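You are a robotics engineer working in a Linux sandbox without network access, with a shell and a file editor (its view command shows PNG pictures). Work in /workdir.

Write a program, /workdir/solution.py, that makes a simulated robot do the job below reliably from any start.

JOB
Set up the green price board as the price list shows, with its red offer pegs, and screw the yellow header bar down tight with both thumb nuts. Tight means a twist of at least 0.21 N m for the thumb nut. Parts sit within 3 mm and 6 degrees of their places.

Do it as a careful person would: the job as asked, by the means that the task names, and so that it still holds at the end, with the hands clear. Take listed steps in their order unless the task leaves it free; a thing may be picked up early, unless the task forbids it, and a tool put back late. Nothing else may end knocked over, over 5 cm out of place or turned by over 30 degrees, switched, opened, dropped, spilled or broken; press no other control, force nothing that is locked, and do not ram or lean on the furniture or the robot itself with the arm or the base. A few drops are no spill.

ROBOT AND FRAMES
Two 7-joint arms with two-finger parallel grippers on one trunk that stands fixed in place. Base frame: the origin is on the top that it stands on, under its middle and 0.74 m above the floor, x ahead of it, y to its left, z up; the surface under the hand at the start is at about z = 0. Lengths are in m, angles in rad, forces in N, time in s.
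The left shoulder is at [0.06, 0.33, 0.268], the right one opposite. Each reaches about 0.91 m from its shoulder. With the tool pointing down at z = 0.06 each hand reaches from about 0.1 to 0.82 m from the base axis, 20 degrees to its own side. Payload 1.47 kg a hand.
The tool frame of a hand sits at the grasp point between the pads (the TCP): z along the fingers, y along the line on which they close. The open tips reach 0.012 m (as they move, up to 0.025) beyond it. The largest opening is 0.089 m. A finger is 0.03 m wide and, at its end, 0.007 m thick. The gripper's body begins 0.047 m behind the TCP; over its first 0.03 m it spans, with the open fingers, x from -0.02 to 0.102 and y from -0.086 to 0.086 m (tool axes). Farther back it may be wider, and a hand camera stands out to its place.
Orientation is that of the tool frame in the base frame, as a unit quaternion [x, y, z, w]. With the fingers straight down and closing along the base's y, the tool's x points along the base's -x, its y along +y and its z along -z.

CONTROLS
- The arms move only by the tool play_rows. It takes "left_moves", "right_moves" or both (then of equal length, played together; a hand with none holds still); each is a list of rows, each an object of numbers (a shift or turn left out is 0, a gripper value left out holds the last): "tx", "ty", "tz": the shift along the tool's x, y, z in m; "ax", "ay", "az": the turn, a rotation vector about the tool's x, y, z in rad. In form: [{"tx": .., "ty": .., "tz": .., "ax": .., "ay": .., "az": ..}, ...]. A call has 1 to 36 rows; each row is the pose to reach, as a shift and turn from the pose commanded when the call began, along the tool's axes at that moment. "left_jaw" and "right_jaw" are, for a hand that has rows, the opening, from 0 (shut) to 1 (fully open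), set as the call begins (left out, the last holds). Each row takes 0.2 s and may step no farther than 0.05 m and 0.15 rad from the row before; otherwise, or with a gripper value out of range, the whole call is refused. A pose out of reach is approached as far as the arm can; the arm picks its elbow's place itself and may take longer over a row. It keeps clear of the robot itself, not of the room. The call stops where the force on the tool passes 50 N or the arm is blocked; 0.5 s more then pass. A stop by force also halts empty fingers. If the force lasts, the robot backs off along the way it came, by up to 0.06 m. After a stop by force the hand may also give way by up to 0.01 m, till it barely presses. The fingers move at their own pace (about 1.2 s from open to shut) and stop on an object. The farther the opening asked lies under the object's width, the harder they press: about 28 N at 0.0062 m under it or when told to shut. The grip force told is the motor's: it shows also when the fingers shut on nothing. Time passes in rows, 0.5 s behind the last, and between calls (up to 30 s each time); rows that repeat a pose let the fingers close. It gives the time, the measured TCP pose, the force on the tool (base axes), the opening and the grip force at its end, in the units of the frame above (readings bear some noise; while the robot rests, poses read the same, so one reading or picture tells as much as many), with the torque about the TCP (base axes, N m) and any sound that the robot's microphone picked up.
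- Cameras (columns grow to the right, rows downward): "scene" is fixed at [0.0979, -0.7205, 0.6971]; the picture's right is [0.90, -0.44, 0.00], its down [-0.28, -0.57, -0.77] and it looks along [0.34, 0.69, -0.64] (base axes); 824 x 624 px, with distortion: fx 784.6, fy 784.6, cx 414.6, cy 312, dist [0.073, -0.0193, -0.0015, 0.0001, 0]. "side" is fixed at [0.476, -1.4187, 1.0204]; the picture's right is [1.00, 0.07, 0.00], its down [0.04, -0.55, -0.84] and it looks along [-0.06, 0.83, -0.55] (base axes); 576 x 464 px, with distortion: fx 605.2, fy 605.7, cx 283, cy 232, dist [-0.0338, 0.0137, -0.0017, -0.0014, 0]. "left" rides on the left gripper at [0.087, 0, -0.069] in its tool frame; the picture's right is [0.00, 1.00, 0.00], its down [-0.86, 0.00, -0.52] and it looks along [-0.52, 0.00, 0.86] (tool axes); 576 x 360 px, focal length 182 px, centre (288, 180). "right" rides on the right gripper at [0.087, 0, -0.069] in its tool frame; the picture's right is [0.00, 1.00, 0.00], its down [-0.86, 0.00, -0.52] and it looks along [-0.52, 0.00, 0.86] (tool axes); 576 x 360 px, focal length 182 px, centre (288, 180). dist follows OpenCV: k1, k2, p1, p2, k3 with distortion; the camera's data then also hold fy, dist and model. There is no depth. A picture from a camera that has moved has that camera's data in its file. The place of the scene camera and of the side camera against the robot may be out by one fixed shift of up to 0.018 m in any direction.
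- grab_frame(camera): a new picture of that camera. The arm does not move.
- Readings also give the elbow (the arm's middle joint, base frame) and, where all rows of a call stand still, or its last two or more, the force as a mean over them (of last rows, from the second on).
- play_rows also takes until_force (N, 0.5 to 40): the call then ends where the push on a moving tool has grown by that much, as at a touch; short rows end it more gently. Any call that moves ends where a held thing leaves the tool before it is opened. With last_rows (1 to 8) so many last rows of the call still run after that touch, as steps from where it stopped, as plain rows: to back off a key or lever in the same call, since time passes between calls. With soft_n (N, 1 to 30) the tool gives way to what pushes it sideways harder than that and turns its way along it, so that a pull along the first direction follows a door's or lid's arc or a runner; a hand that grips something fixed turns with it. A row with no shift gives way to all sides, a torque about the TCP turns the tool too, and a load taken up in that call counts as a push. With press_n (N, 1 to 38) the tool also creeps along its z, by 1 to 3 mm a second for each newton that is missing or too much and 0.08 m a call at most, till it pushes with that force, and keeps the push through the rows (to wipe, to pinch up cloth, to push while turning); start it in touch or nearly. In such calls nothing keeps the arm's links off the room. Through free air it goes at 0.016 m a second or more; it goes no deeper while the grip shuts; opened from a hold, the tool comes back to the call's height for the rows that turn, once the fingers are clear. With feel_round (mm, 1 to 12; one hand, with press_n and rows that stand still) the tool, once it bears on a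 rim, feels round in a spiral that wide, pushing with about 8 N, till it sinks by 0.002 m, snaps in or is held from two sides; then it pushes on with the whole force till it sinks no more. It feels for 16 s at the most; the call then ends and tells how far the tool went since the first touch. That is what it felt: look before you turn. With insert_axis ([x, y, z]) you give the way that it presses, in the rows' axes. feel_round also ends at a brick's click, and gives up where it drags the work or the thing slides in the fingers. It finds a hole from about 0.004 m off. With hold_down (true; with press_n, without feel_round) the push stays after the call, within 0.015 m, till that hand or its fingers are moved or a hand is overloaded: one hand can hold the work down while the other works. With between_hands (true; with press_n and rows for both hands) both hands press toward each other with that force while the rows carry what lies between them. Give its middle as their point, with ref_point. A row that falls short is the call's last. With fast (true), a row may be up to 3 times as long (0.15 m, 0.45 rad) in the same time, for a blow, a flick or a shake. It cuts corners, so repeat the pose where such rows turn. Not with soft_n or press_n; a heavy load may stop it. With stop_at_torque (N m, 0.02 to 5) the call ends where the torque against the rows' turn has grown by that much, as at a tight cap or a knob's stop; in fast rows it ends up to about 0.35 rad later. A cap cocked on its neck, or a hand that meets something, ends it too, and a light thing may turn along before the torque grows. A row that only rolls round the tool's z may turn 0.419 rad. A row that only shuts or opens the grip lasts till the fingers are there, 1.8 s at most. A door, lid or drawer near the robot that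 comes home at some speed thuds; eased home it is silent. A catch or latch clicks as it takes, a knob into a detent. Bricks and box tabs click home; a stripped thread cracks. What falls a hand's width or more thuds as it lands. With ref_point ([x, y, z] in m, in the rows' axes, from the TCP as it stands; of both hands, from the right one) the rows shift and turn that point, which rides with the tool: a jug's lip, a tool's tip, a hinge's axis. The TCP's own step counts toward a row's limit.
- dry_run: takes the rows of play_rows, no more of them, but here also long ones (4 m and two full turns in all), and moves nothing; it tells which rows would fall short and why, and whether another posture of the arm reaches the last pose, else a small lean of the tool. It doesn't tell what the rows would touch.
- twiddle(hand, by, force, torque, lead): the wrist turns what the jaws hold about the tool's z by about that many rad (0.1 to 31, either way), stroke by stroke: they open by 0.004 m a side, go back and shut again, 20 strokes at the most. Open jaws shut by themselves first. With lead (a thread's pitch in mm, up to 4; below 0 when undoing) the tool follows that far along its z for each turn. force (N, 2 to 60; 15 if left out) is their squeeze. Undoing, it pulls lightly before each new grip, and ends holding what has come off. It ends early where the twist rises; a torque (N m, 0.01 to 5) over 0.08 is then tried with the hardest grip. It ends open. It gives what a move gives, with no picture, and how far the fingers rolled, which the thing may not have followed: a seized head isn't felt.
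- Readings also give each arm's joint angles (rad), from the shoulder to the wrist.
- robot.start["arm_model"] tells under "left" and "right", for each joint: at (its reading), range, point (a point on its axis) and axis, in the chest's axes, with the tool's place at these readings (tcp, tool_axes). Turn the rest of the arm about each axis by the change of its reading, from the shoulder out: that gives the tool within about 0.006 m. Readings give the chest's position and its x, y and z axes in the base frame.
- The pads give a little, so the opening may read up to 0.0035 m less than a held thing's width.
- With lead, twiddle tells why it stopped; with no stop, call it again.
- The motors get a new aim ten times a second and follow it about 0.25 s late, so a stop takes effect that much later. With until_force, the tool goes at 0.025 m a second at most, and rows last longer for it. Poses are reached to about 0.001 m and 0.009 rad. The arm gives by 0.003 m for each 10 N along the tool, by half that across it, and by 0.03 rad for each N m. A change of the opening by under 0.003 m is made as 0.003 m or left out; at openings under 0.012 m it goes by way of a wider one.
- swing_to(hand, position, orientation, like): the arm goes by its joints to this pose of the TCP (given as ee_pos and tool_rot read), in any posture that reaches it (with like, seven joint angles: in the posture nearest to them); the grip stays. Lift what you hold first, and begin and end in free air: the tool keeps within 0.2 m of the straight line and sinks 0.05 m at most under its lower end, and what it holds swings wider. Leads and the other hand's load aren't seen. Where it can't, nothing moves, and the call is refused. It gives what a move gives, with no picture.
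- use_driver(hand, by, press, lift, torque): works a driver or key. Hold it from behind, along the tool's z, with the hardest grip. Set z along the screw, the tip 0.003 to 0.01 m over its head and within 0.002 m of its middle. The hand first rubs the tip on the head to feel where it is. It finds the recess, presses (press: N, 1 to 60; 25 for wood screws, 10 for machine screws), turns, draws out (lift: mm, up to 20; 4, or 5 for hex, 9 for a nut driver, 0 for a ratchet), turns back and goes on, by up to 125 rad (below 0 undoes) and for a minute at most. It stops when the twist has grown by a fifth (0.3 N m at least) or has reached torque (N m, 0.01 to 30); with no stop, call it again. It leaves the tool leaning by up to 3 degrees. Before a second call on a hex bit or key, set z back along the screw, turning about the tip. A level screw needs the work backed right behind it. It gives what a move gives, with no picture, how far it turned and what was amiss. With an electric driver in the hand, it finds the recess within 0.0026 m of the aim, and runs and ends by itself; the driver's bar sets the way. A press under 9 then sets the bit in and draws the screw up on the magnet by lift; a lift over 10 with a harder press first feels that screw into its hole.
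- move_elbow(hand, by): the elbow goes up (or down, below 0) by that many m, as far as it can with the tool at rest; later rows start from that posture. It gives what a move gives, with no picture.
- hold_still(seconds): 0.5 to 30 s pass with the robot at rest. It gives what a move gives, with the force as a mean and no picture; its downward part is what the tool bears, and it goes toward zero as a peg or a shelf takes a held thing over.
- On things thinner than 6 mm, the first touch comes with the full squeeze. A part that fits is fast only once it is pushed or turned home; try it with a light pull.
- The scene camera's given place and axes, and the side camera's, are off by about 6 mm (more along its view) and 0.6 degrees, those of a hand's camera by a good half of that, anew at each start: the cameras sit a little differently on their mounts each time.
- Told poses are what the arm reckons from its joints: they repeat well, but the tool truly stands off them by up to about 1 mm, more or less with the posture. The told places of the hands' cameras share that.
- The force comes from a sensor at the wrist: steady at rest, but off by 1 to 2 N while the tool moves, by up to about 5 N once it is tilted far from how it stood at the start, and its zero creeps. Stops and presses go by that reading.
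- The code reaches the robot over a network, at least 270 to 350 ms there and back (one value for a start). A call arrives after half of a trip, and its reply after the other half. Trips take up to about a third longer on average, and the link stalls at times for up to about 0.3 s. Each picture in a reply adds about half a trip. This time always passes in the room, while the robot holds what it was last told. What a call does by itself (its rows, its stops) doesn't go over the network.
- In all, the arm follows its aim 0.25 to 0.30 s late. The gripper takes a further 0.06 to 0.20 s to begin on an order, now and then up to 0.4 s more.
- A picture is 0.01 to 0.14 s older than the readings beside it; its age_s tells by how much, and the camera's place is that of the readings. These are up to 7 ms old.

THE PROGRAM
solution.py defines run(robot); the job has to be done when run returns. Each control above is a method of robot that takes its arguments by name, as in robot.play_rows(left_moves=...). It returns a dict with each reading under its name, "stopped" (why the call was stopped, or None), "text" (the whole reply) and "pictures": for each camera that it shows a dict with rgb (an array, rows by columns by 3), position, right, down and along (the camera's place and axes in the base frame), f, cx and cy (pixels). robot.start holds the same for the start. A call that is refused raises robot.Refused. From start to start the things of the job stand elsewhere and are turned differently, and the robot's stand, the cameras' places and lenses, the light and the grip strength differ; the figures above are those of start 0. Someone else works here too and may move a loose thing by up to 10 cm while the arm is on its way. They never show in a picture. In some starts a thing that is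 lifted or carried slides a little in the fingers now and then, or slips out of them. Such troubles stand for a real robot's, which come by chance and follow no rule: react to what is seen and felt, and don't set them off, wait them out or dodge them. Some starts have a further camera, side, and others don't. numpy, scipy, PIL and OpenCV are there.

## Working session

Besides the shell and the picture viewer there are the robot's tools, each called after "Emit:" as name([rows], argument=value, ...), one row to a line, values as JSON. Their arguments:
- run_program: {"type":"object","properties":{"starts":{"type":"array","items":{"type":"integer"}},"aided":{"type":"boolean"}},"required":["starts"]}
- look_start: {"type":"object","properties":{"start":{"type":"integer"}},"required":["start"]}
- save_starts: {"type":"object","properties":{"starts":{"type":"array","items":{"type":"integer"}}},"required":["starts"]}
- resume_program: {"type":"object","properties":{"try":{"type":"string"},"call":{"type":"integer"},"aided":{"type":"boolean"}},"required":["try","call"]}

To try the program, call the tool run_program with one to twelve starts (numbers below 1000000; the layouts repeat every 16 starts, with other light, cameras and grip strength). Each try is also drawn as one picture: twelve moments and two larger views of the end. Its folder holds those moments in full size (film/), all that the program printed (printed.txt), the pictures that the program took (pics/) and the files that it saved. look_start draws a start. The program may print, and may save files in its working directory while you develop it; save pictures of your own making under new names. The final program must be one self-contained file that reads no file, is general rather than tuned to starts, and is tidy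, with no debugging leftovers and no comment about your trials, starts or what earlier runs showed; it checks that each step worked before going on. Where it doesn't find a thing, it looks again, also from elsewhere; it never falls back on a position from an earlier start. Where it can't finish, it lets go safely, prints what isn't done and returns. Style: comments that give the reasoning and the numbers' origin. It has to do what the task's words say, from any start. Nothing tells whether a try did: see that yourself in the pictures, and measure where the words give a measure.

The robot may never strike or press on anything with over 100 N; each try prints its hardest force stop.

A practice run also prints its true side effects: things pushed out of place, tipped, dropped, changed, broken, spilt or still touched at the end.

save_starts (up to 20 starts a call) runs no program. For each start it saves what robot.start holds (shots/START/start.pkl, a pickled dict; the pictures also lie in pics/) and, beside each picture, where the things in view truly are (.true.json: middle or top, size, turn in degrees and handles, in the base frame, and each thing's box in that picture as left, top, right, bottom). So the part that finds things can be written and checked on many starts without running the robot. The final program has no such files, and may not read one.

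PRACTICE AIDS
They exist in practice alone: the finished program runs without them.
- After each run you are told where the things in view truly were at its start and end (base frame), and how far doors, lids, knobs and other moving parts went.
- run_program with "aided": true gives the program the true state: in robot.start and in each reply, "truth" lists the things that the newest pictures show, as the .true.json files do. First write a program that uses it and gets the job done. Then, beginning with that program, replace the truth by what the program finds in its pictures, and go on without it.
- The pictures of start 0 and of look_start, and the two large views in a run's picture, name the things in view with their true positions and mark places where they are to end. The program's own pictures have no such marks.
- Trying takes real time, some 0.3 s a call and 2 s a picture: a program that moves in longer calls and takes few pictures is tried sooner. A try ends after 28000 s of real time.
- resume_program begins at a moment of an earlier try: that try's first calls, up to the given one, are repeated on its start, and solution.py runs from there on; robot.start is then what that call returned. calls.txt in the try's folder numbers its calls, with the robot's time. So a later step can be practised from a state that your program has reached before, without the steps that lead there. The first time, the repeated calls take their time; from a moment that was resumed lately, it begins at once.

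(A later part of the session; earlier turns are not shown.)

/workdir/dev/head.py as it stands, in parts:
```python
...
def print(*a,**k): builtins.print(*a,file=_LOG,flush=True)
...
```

View /workdir/view/ends042.png

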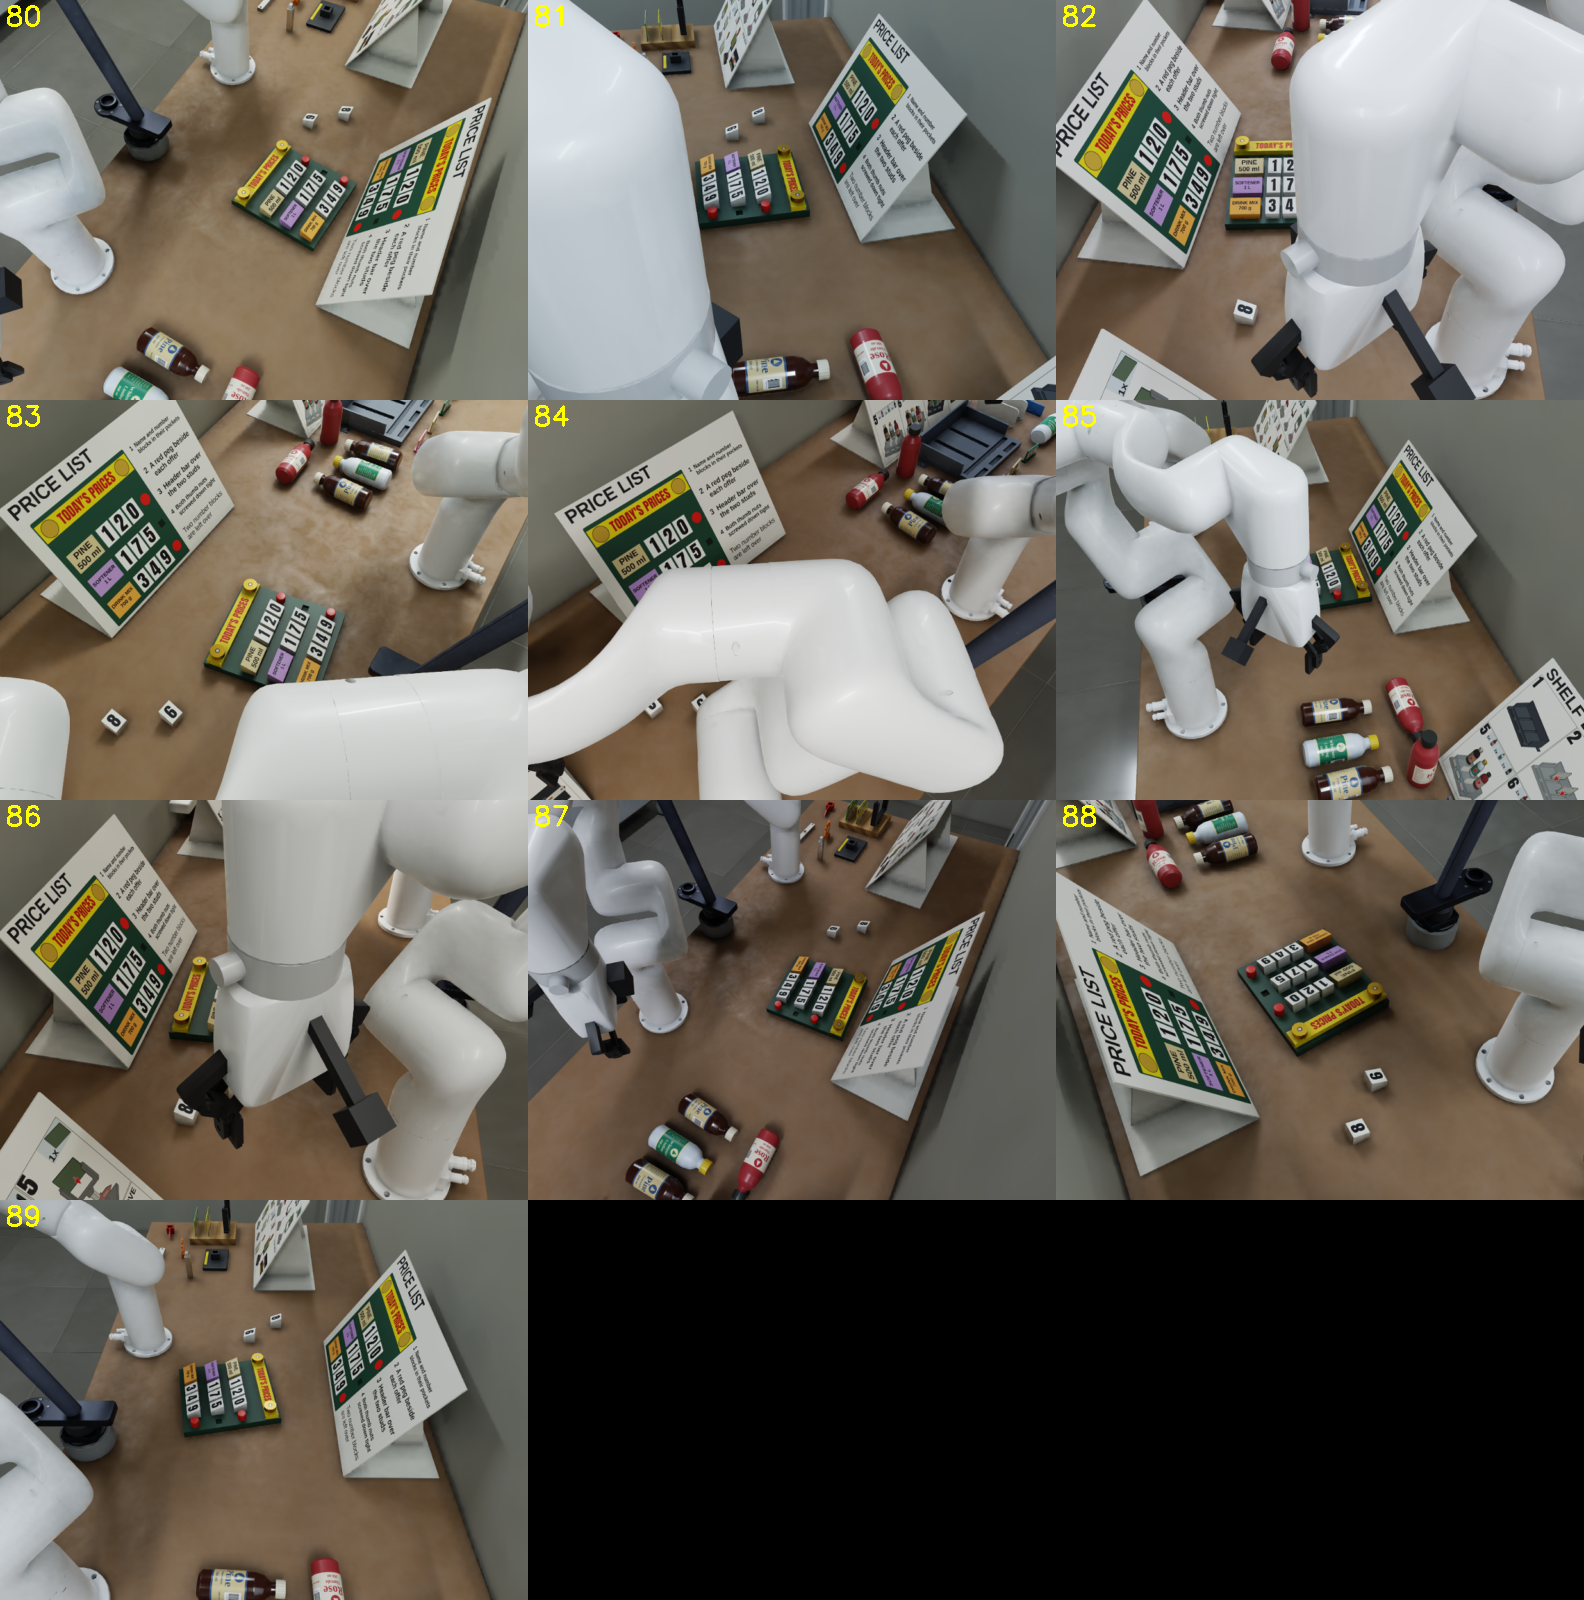

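```bash
cd /workdir; python - <<'EOF'
import glob, cv2, numpy as np
rows=[]
for s in (82,84,85,86):
    fs=sorted(glob.glob(f'/workdir/runs/042_start{s}/pics/*.png'),key=lambda f:int(f.split('/')[-1].split('_')[0]))[-3:]
    ims=[]
    for f in fs:
        im=cv2.resize(cv2.imread(f),(576,360)); cv2.putText(im,f"{s} {f.split('/')[-1]}",(5,20),0,0.6,(0,255,255),2); ims.append(im)
    rows.append(np.hstack(ims))
cv2.imwrite('/workdir/view/ends042b.png',np.vstack(rows))
EOF
grep -n "could not be measured" -B45 -A25 solution.py | sed -n 1,200p
```

```text
1806-
1807-class Job(Hands):
1808-    def __init__(self, robot):
1809-        super().__init__(robot)
1810-        self.steps = None
1811-        self.troubles = 0
1812-        self.shaken = False     # a trouble has left the active arm where it was
1813-        self.unchecked = False  # the board is due to be looked over
1814-        self.doubts = []        # parts that did not show in their places when it last was
1815-        self.redone = []        # labels of the parts that were taken out again for that
1816-        self.slack_nut = None   # a nut that is on its stud but not yet tight, in the board's frame
1817-        self.searched = []      # where the camera has been
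1818-        self.shifts = 0         # moves in a row that brought no part to its place
1819-        self.attempt = None     # the arm and the tool pose that are being tried
1820-        self.failures = []      # attempts that did not work out
1821-
1822-    # ---- Getting to know the table
1823-
1824-    def get_ready(self):
1825-        """Rise above all things, unwind the wrists and clear the view."""
1826-        for arm in self.arms:
1827-            x, y, _ = arm.aim[:3, 3]
1828-            unwind = 0.7 * arm.roll_sense() * np.sign(arm.joints()[6])
1829-            arm.move(tool_pose(x - 0.03, y, 0.35, yaw_of(arm.aim) + unwind))
1830-            arm.raise_elbow()
1831-            self.park(arm)
1832-
1833-    def overview(self, x):
1834-        """Pictures from above the height of the price list, looking to both sides."""
1835-        views = {}
1836-        for arm in self.arms:
1837-            poses = [tool_pose(x, arm.sign * y, 0.31, arm.sign * yaw)
1838-                     for y, yaw in ((0.28, -np.pi / 2), (0, -np.pi / 2), (0.25, np.pi / 2))]
1839-            views[arm] = list(filter(None, (self.look_from(arm, [pose]) for pose in poses)))
1840-        return views
1841-
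1842-    def calibrate(self, arm):
1843-        """Find how the camera sits on its mount, from pictures taken all round the board.
1844-
1845-        Opposite headings tell the camera's shift from the board's place, and standpoints
1846-        18 cm apart tell its turn from the board's.
1847-        """
1848-        views = self.look_round(self.room.board[:3, 3], [arm])
1849-        found = fit_board(views, self.room.board, [sheet_box(self.room.sheet)], (0.004,) * 6)
1850-        if len(views) < 3 or found.support < 0.75:
1851:            raise Trouble("the board could not be measured")
1852-        self.room.board = found.pose
1853-        arm.mount = arm.mount @ found.correction
1854-        return views
1855-
1856-    def survey(self):
1857-        """Find the board and the price list, calibrate both cameras, and read the list."""
1858-        room = self.room = Room(self.arms)
1859-        views = self.overview((0.36, 0.30, 0.42)[self.troubles % 3])
1860-        high = sum(views.values(), [])
1861-        board = find_board(high)
1862-        sheet = None if board is None else find_sheet(high, board)
1863-        if sheet is None:
1864-            raise Trouble("the board or the price list was not found")
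1865-        room.board, room.sheet = board, sheet
1866-        for view in high:
1867-            room.carve(view)
1868-        for arm in self.arms[::-1]:
1869-            views[arm] += self.calibrate(arm)
1870-            for view in views[arm]:
1871-                view.seat(arm.mount)
1872-        views, sheet = sum(views.values(), []), find_sheet(high, room.board)
1873-        room.sheet = fit_sheet(views, room.sheet if sheet is None else sheet)
1874-        wanted = read_list(views, room.sheet)
1875-        if wanted is None:
1876-            raise Trouble("the price list could not be read")
```

View /workdir/view/ends042b.png

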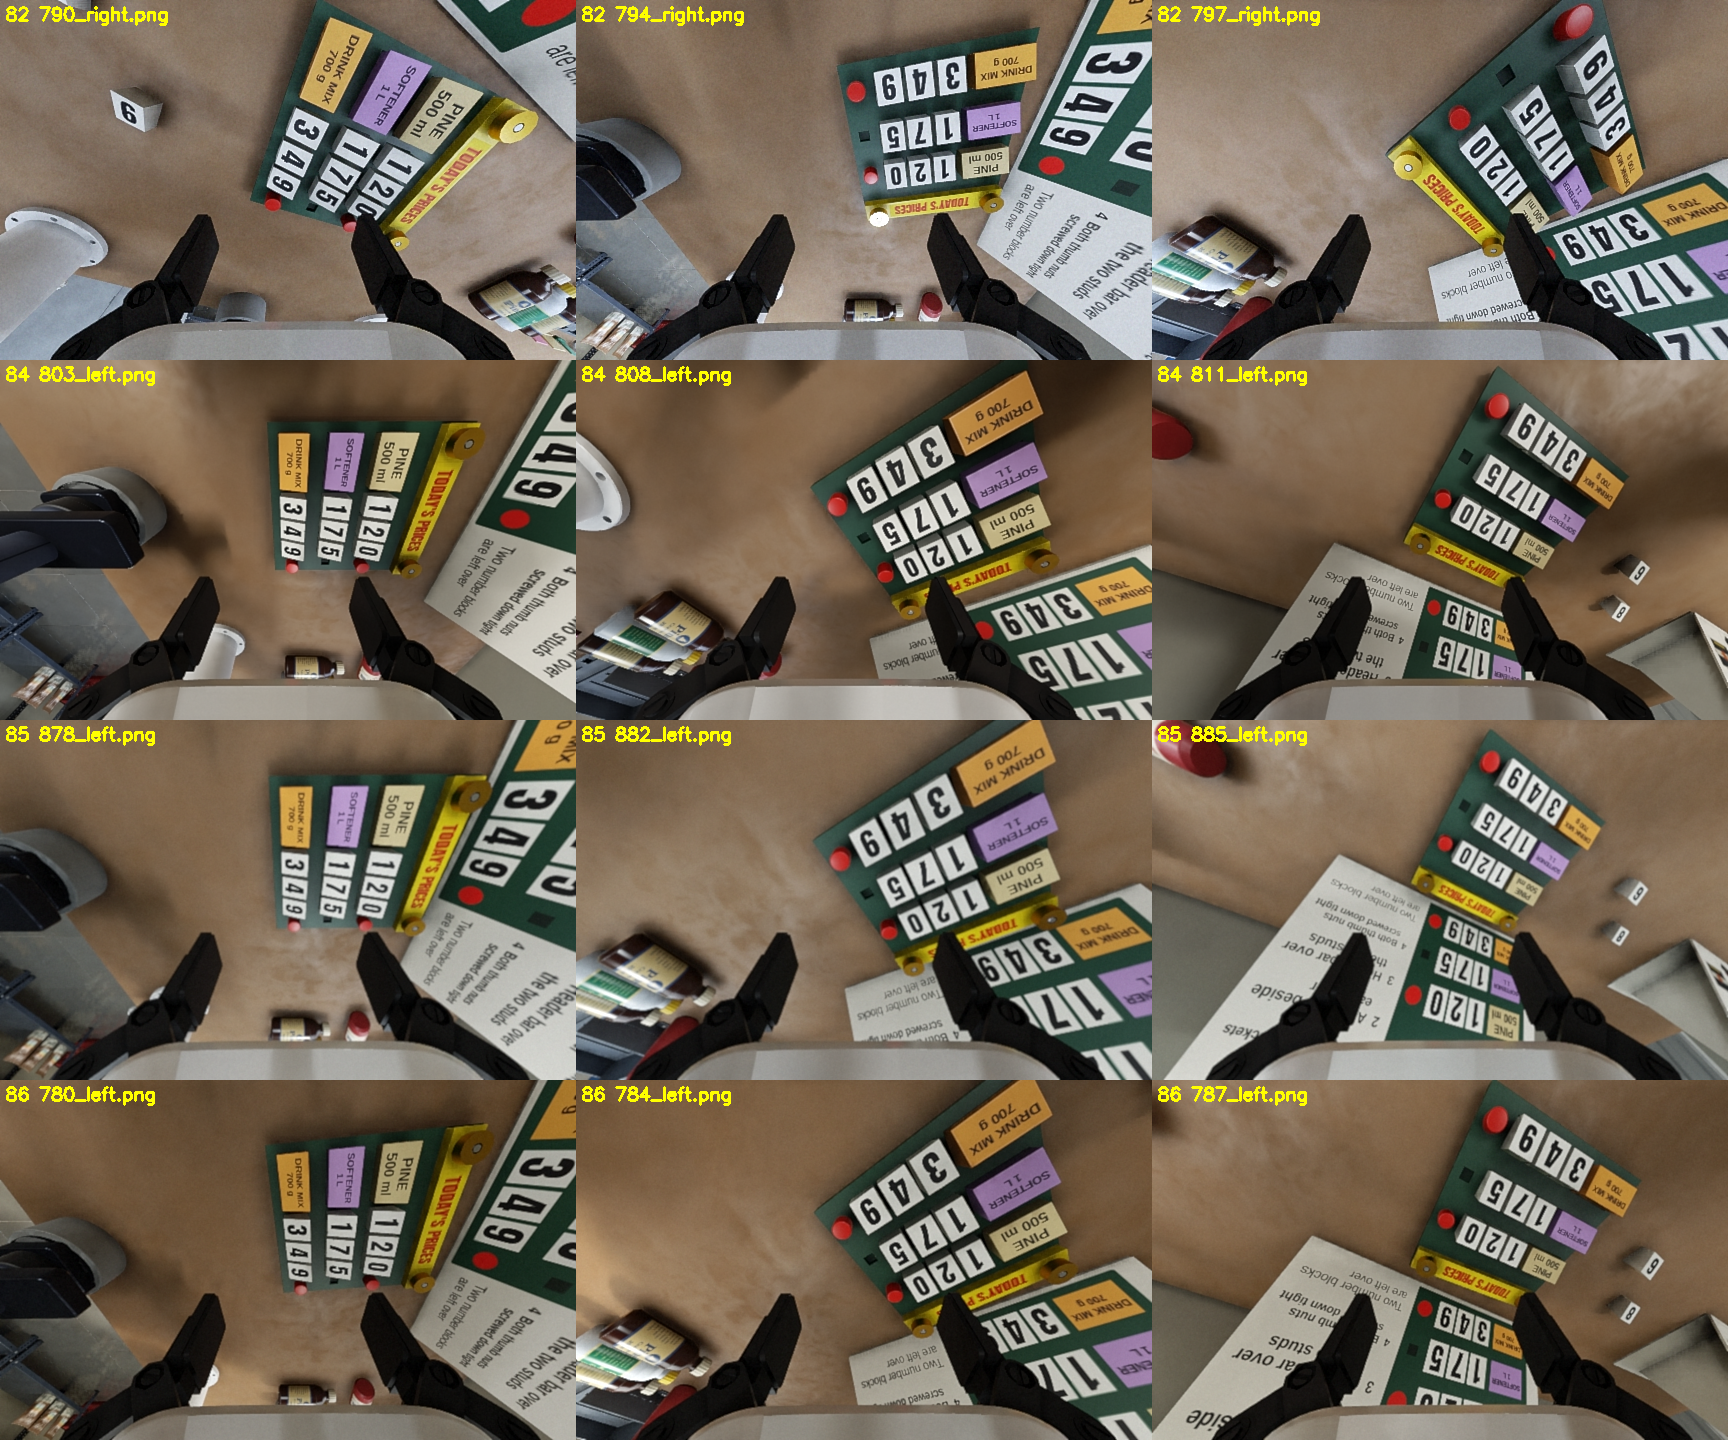

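```bash
cd /workdir; python - <<'EOF'
import glob, cv2, numpy as np
fs=sorted(glob.glob(f'/workdir/runs/042_start80/pics/*.png'),key=lambda f:int(f.split('/')[-1].split('_')[0]))
print([f.split('/')[-1] for f in fs[:50]])
ims=[]
for f in fs[:40]:
    im=cv2.resize(cv2.imread(f),(384,240)); cv2.putText(im,f"{f.split('/')[-1]}",(5,20),0,0.6,(0,255,255),2); ims.append(im)
cv2.imwrite('/workdir/view/s80.png',np.vstack([np.hstack(ims[i*5:i*5+5]) for i in range(8)]))
EOF
grep -n "^def find_board" -A75 solution.py; grep -n "^def fit_board" -A50 solution.py; grep -n "def look_round" -A30 solution.py
```

```text
['000_scene.png', '000_left.png', '000_right.png', '000_side.png', '020_left.png', '024_left.png', '029_left.png', '039_right.png', '042_right.png', '047_right.png', '051_right.png', '055_right.png', '059_right.png', '062_right.png', '075_left.png', '081_left.png', '088_left.png', '098_right.png', '104_right.png', '111_right.png', '115_right.png', '120_right.png', '123_right.png', '126_right.png', '138_left.png', '141_left.png', '146_left.png', '155_right.png', '159_right.png', '163_right.png', '169_right.png', '172_right.png', '176_right.png', '179_right.png', '182_right.png', '193_left.png', '199_left.png', '203_left.png', '206_left.png', '211_left.png', '215_left.png', '225_left.png', '236_left.png', '246_left.png', '254_left.png', '263_left.png', '271_left.png', '287_left.png', '292_left.png', '297_left.png']
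508:def find_board(views):
509-    """The board's place, up to a half turn; or None."""
510-    corners = oblong(0, 0, 18, 200, 218)
511-    points, weights = [], []
512-    # Points at several distances inside and outside of the outline guide wide and fine steps alike.
513-    for a, b in zip(corners, np.roll(corners, -1, 0)):
514-        for t, inward in zip(np.linspace(0.05, 0.95, 20), itertools.cycle((2, -16, 8, -4, 25, -2, 16, -8, 4, -25))):
515-            points.append(a + t * (b - a) + inward * unit(np.cross(UP, b - a)))
516-            weights.append(np.sign(inward) / 40)
517-    pose, score = search_green(views, [view.open_pixels() for view in views], np.array(points) * MM,
518-                               weights, [(0.1, 0.65), (-0.4, 0.45), (0, np.pi)], (0.014, 0.014, 0.13))
519-    return pose if score > 1 else None
520-
521-
522-def fit_board(views, rough, blockers, mount=FIXED):
523-    """Of the ways round that the board may lie, the one whose pockets match."""
524-    masks = [view.open_pixels(blockers) for view in views]
525-    fits = [fit(views, masks, BOARD, rough @ flat(0, 0, 0, turn), ON_TABLE, (14, 8, 5, 3, 2, 1.2), mount)
526-            for turn in (0, np.pi)]
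527-    return max(fits, key=lambda each: each.support)
528-
529-
530-# --------------------------------------------------------------------------------------
531-# Telling the parts apart. The prints were traced from close pictures, 1.25 mm to a character.
532-# --------------------------------------------------------------------------------------
533-
534-PRINTS = {
535-    tuple("01234"): """
536-|            |            |            |            |            |
537-|   .+++.    |      ++.   |   ..++..   |   ..++..   |    ++++++  |
538-|  +######.  |     +##+   |  .######.  |  ++####+.  |    +#####  |
539-| .#######+  |   .+###+   | .+#######. | .#######+  |   .######  |
540-| +###++###. |  .#####+   | .###++###+ | +###++###. |   +######  |
541-| +##+  ###+ |  .#+###+   | +##+  +##+ | +##.  +##. |   +#++###  |
542-| ###+  +##+ |  .. ###+   | +##+  +##+ | .++.  +##. |   ##+.###  |
543-| ###+  +##+ |     ###+   | +##+  +##+ |      .+##. |  .##..###  |
544-| ###+  +##+ |     ###+   | .++.  +##+ |     .+##+. |  +## .###  |
545-| ###.  +##+ |     ###+   |      .###. |     +###.  |  +#+ .###  |
546-| ###.  +##+ |     ###+   |      +##+  |     +###.  | .##+ .###  |
547-| ###.  +##+ |     ###+   |     .###.  |     .+##+  | .##. .###  |
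548-| ###.  +##+ |     ###+   |    .+##+   |      .+##. | +##  .###  |
549-| +##+  +##+ |     ###+   |    +##+    | ...   +##. | +#+  .###  |
550-| +##+  +##+ |     ###+   |   +###.    | +#+.  +##. |.###..+###+ |
551-| +##+  +##+ |     ###+   |  .###.     |.+##.  +##. |.########## |
552-| +##+  ###+ |     ###+   |  +##+      | +##. .+##. |.########## |
553-| +###++###. |     ###+   | .###++..+. | +##+++###. |.++++++###+ |
554-| .#######+  |     ###+   | +########+ | .#######+  |      .###  |
555-|  +#####+.  |     ###+   | +########+ |  +#####+.  |      .###  |
556-|   ..++.    |     ++++   | .++++++++. |   ..++.    |      .+++  |
557-|            |            |            |            |            |""",
558-    tuple("56789"): """
559-|            |            |            |            |            |
560-| .++++++++. |   ......   | .......... |   ..++..   |    ....    |
561-| +########. |  .#####+.  | +########+ |  .+####+.  |  .+####+.  |
562-| +########. |  +######+. | +########+ |  +######+  |  +######+. |
563-| +##+.....  | .##+..+##. | .+++++###+ | .###++###. | .###++###. |
564-| .##+       | +##+  +##. |      .###. | .##+  +##. | .##+  +##+ |
565-| .##+       | +##.  .... |      +##+  | .##+  +##. | +##+  .##+ |
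566-| .###+##+.  | +##+       |     .###+  | .##+..+##. | +##+  .##+ |
567-| .#######+  | +##+       |     +###.  | .+##++##+. | +##+  +##+ |
568-| .###++###. | +##+++++.  |     +##+   |  .######.  | +##+  +##+ |
569-| .##+  +##+ | +#######+. |    .###.   |  .######.  | .###++###+ |
570-|  ..   +##+ | +###++###. |    +##+    |  +##++##+  | .+#######+ |
571-|       +##+ | +##+  +##+ |   .+##+    | .##+..+##. |  .+++++##+ |
572-| ...   +##+ | +##+  +##+ |   .###.    | .##+  +##. |       +##+ |
573-| +##.  +##+ | +##.  +##+ |   +###     | .##+  +##. |       +##+ |
574-| +##.  +##+ | +##.  +##+ |   +##+     | .##+  +##. | ....  .##+ |
575-| +##+  +##+ | +##+  +##. |  .###.     | .##+..+##. | .##+  +##+ |
576-| +###++###. | .###++###. |  .###.     | .###++###. | .##+..+##. |
577-| .#######+  | .+######+  |  +###.     |  +######+  | .+######+  |
578-|  +#####+.  |  .+####+.  |  +###      |  .+####+.  |  .+#####.  |
579-|   ..++.    |    ....    |  ++++      |    .++.    |   ......   |
580-|            |            |            |            |            |""",
581-    ("pine", "softener", "drink mix"): """
582-|     ..+..  .. ..   .  ....+.     |                                      |                                        |
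583-|     +#++## +# +#.  #. #+++..     |                                      |                                        |
522:def fit_board(views, rough, blockers, mount=FIXED):
523-    """Of the ways round that the board may lie, the one whose pockets match."""
524-    masks = [view.open_pixels(blockers) for view in views]
525-    fits = [fit(views, masks, BOARD, rough @ flat(0, 0, 0, turn), ON_TABLE, (14, 8, 5, 3, 2, 1.2), mount)
526-            for turn in (0, np.pi)]
527-    return max(fits, key=lambda each: each.support)
528-
529-
530-# --------------------------------------------------------------------------------------
531-# Telling the parts apart. The prints were traced from close pictures, 1.25 mm to a character.
532-# --------------------------------------------------------------------------------------
533-
534-PRINTS = {
535-    tuple("01234"): """
536-|            |            |            |            |            |
537-|   .+++.    |      ++.   |   ..++..   |   ..++..   |    ++++++  |
538-|  +######.  |     +##+   |  .######.  |  ++####+.  |    +#####  |
539-| .#######+  |   .+###+   | .+#######. | .#######+  |   .######  |
540-| +###++###. |  .#####+   | .###++###+ | +###++###. |   +######  |
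541-| +##+  ###+ |  .#+###+   | +##+  +##+ | +##.  +##. |   +#++###  |
542-| ###+  +##+ |  .. ###+   | +##+  +##+ | .++.  +##. |   ##+.###  |
543-| ###+  +##+ |     ###+   | +##+  +##+ |      .+##. |  .##..###  |
544-| ###+  +##+ |     ###+   | .++.  +##+ |     .+##+. |  +## .###  |
545-| ###.  +##+ |     ###+   |      .###. |     +###.  |  +#+ .###  |
546-| ###.  +##+ |     ###+   |      +##+  |     +###.  | .##+ .###  |
547-| ###.  +##+ |     ###+   |     .###.  |     .+##+  | .##. .###  |
548-| ###.  +##+ |     ###+   |    .+##+   |      .+##. | +##  .###  |
549-| +##+  +##+ |     ###+   |    +##+    | ...   +##. | +#+  .###  |
550-| +##+  +##+ |     ###+   |   +###.    | +#+.  +##. |.###..+###+ |
551-| +##+  +##+ |     ###+   |  .###.     |.+##.  +##. |.########## |
552-| +##+  ###+ |     ###+   |  +##+      | +##. .+##. |.########## |
553-| +###++###. |     ###+   | .###++..+. | +##+++###. |.++++++###+ |
554-| .#######+  |     ###+   | +########+ | .#######+  |      .###  |
555-|  +#####+.  |     ###+   | +########+ |  +#####+.  |      .###  |
556-|   ..++.    |     ++++   | .++++++++. |   ..++.    |      .+++  |
557-|            |            |            |            |            |""",
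558-    tuple("56789"): """
559-|            |            |            |            |            |
560-| .++++++++. |   ......   | .......... |   ..++..   |    ....    |
561-| +########. |  .#####+.  | +########+ |  .+####+.  |  .+####+.  |
562-| +########. |  +######+. | +########+ |  +######+  |  +######+. |
563-| +##+.....  | .##+..+##. | .+++++###+ | .###++###. | .###++###. |
564-| .##+       | +##+  +##. |      .###. | .##+  +##. | .##+  +##+ |
565-| .##+       | +##.  .... |      +##+  | .##+  +##. | +##+  .##+ |
566-| .###+##+.  | +##+       |     .###+  | .##+..+##. | +##+  .##+ |
567-| .#######+  | +##+       |     +###.  | .+##++##+. | +##+  +##+ |
568-| .###++###. | +##+++++.  |     +##+   |  .######.  | +##+  +##+ |
569-| .##+  +##+ | +#######+. |    .###.   |  .######.  | .###++###+ |
570-|  ..   +##+ | +###++###. |    +##+    |  +##++##+  | .+#######+ |
571-|       +##+ | +##+  +##+ |   .+##+    | .##+..+##. |  .+++++##+ |
572-| ...   +##+ | +##+  +##+ |   .###.    | .##+  +##. |       +##+ |
1543:    def look_round(self, point, arms=None):
1544-        """Pictures of a point from up to six sides, about 30 degrees off the vertical."""
1545-        views = {}
1546-        for arm in arms or self.arms_for(point):
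1547-            for k in (k for k in range(6) if not views.get(k)):
1548-                bearing = k * np.pi / 3
1549-                x, y, _ = point + 0.09 * np.array([np.cos(bearing), np.sin(bearing), 0])
1550-                views[k] = self.look_from(arm, [tool_pose(x, y, z, bearing + turn) for z in ((0.13, 0.17)[k % 2], 0.22)
1551-                                                for turn in (np.pi / 2, -np.pi / 2, np.pi)])
1552-            if sum(map(bool, views.values())) >= 4:
1553-                break
1554-        return list(filter(None, views.values()))
1555-
1556-    def refit_board(self, views, held=None):
1557-        """The board slides under a few newtons, so it is measured anew before each use."""
1558-        room = self.room
1559-        blockers = room.blockers() + [thing.box() for thing in room.loose + [held] if thing]
1560-        masks = [view.open_pixels(blockers) for view in views]
1561-        for reaches in ((3, 2, 1.2), (20, 12, 8, 5, 3, 2, 1.2)):
1562-            found = fit(views, masks, BOARD, room.board, ON_TABLE, reaches)
1563-            if found.count < 25 and len(views) == 1:
1564-                return  # too little of it shows to know better
1565-            # With its posture, the arm's reckoning of the camera is out by a mm or two and 0.006 rad.
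1566-            # The board is level, so where it seems not to be, the camera is put right.
1567-            seemings = [fit([view], [mask], BOARD, found.pose, (MM,) * 3 + (0.005,) * 3, (2, 1.2))
1568-                        for view, mask in zip(views, masks)]
1569-            if sum(each.count * (each.support - 0.65) for each in seemings) > 0:
1570-                room.board = found.pose
1571-                for view, seeming in zip(views, seemings):
1572-                    view.seat(inv(view.tool) @ room.board @ inv(seeming.pose) @ view.camera)
1573-                return
```

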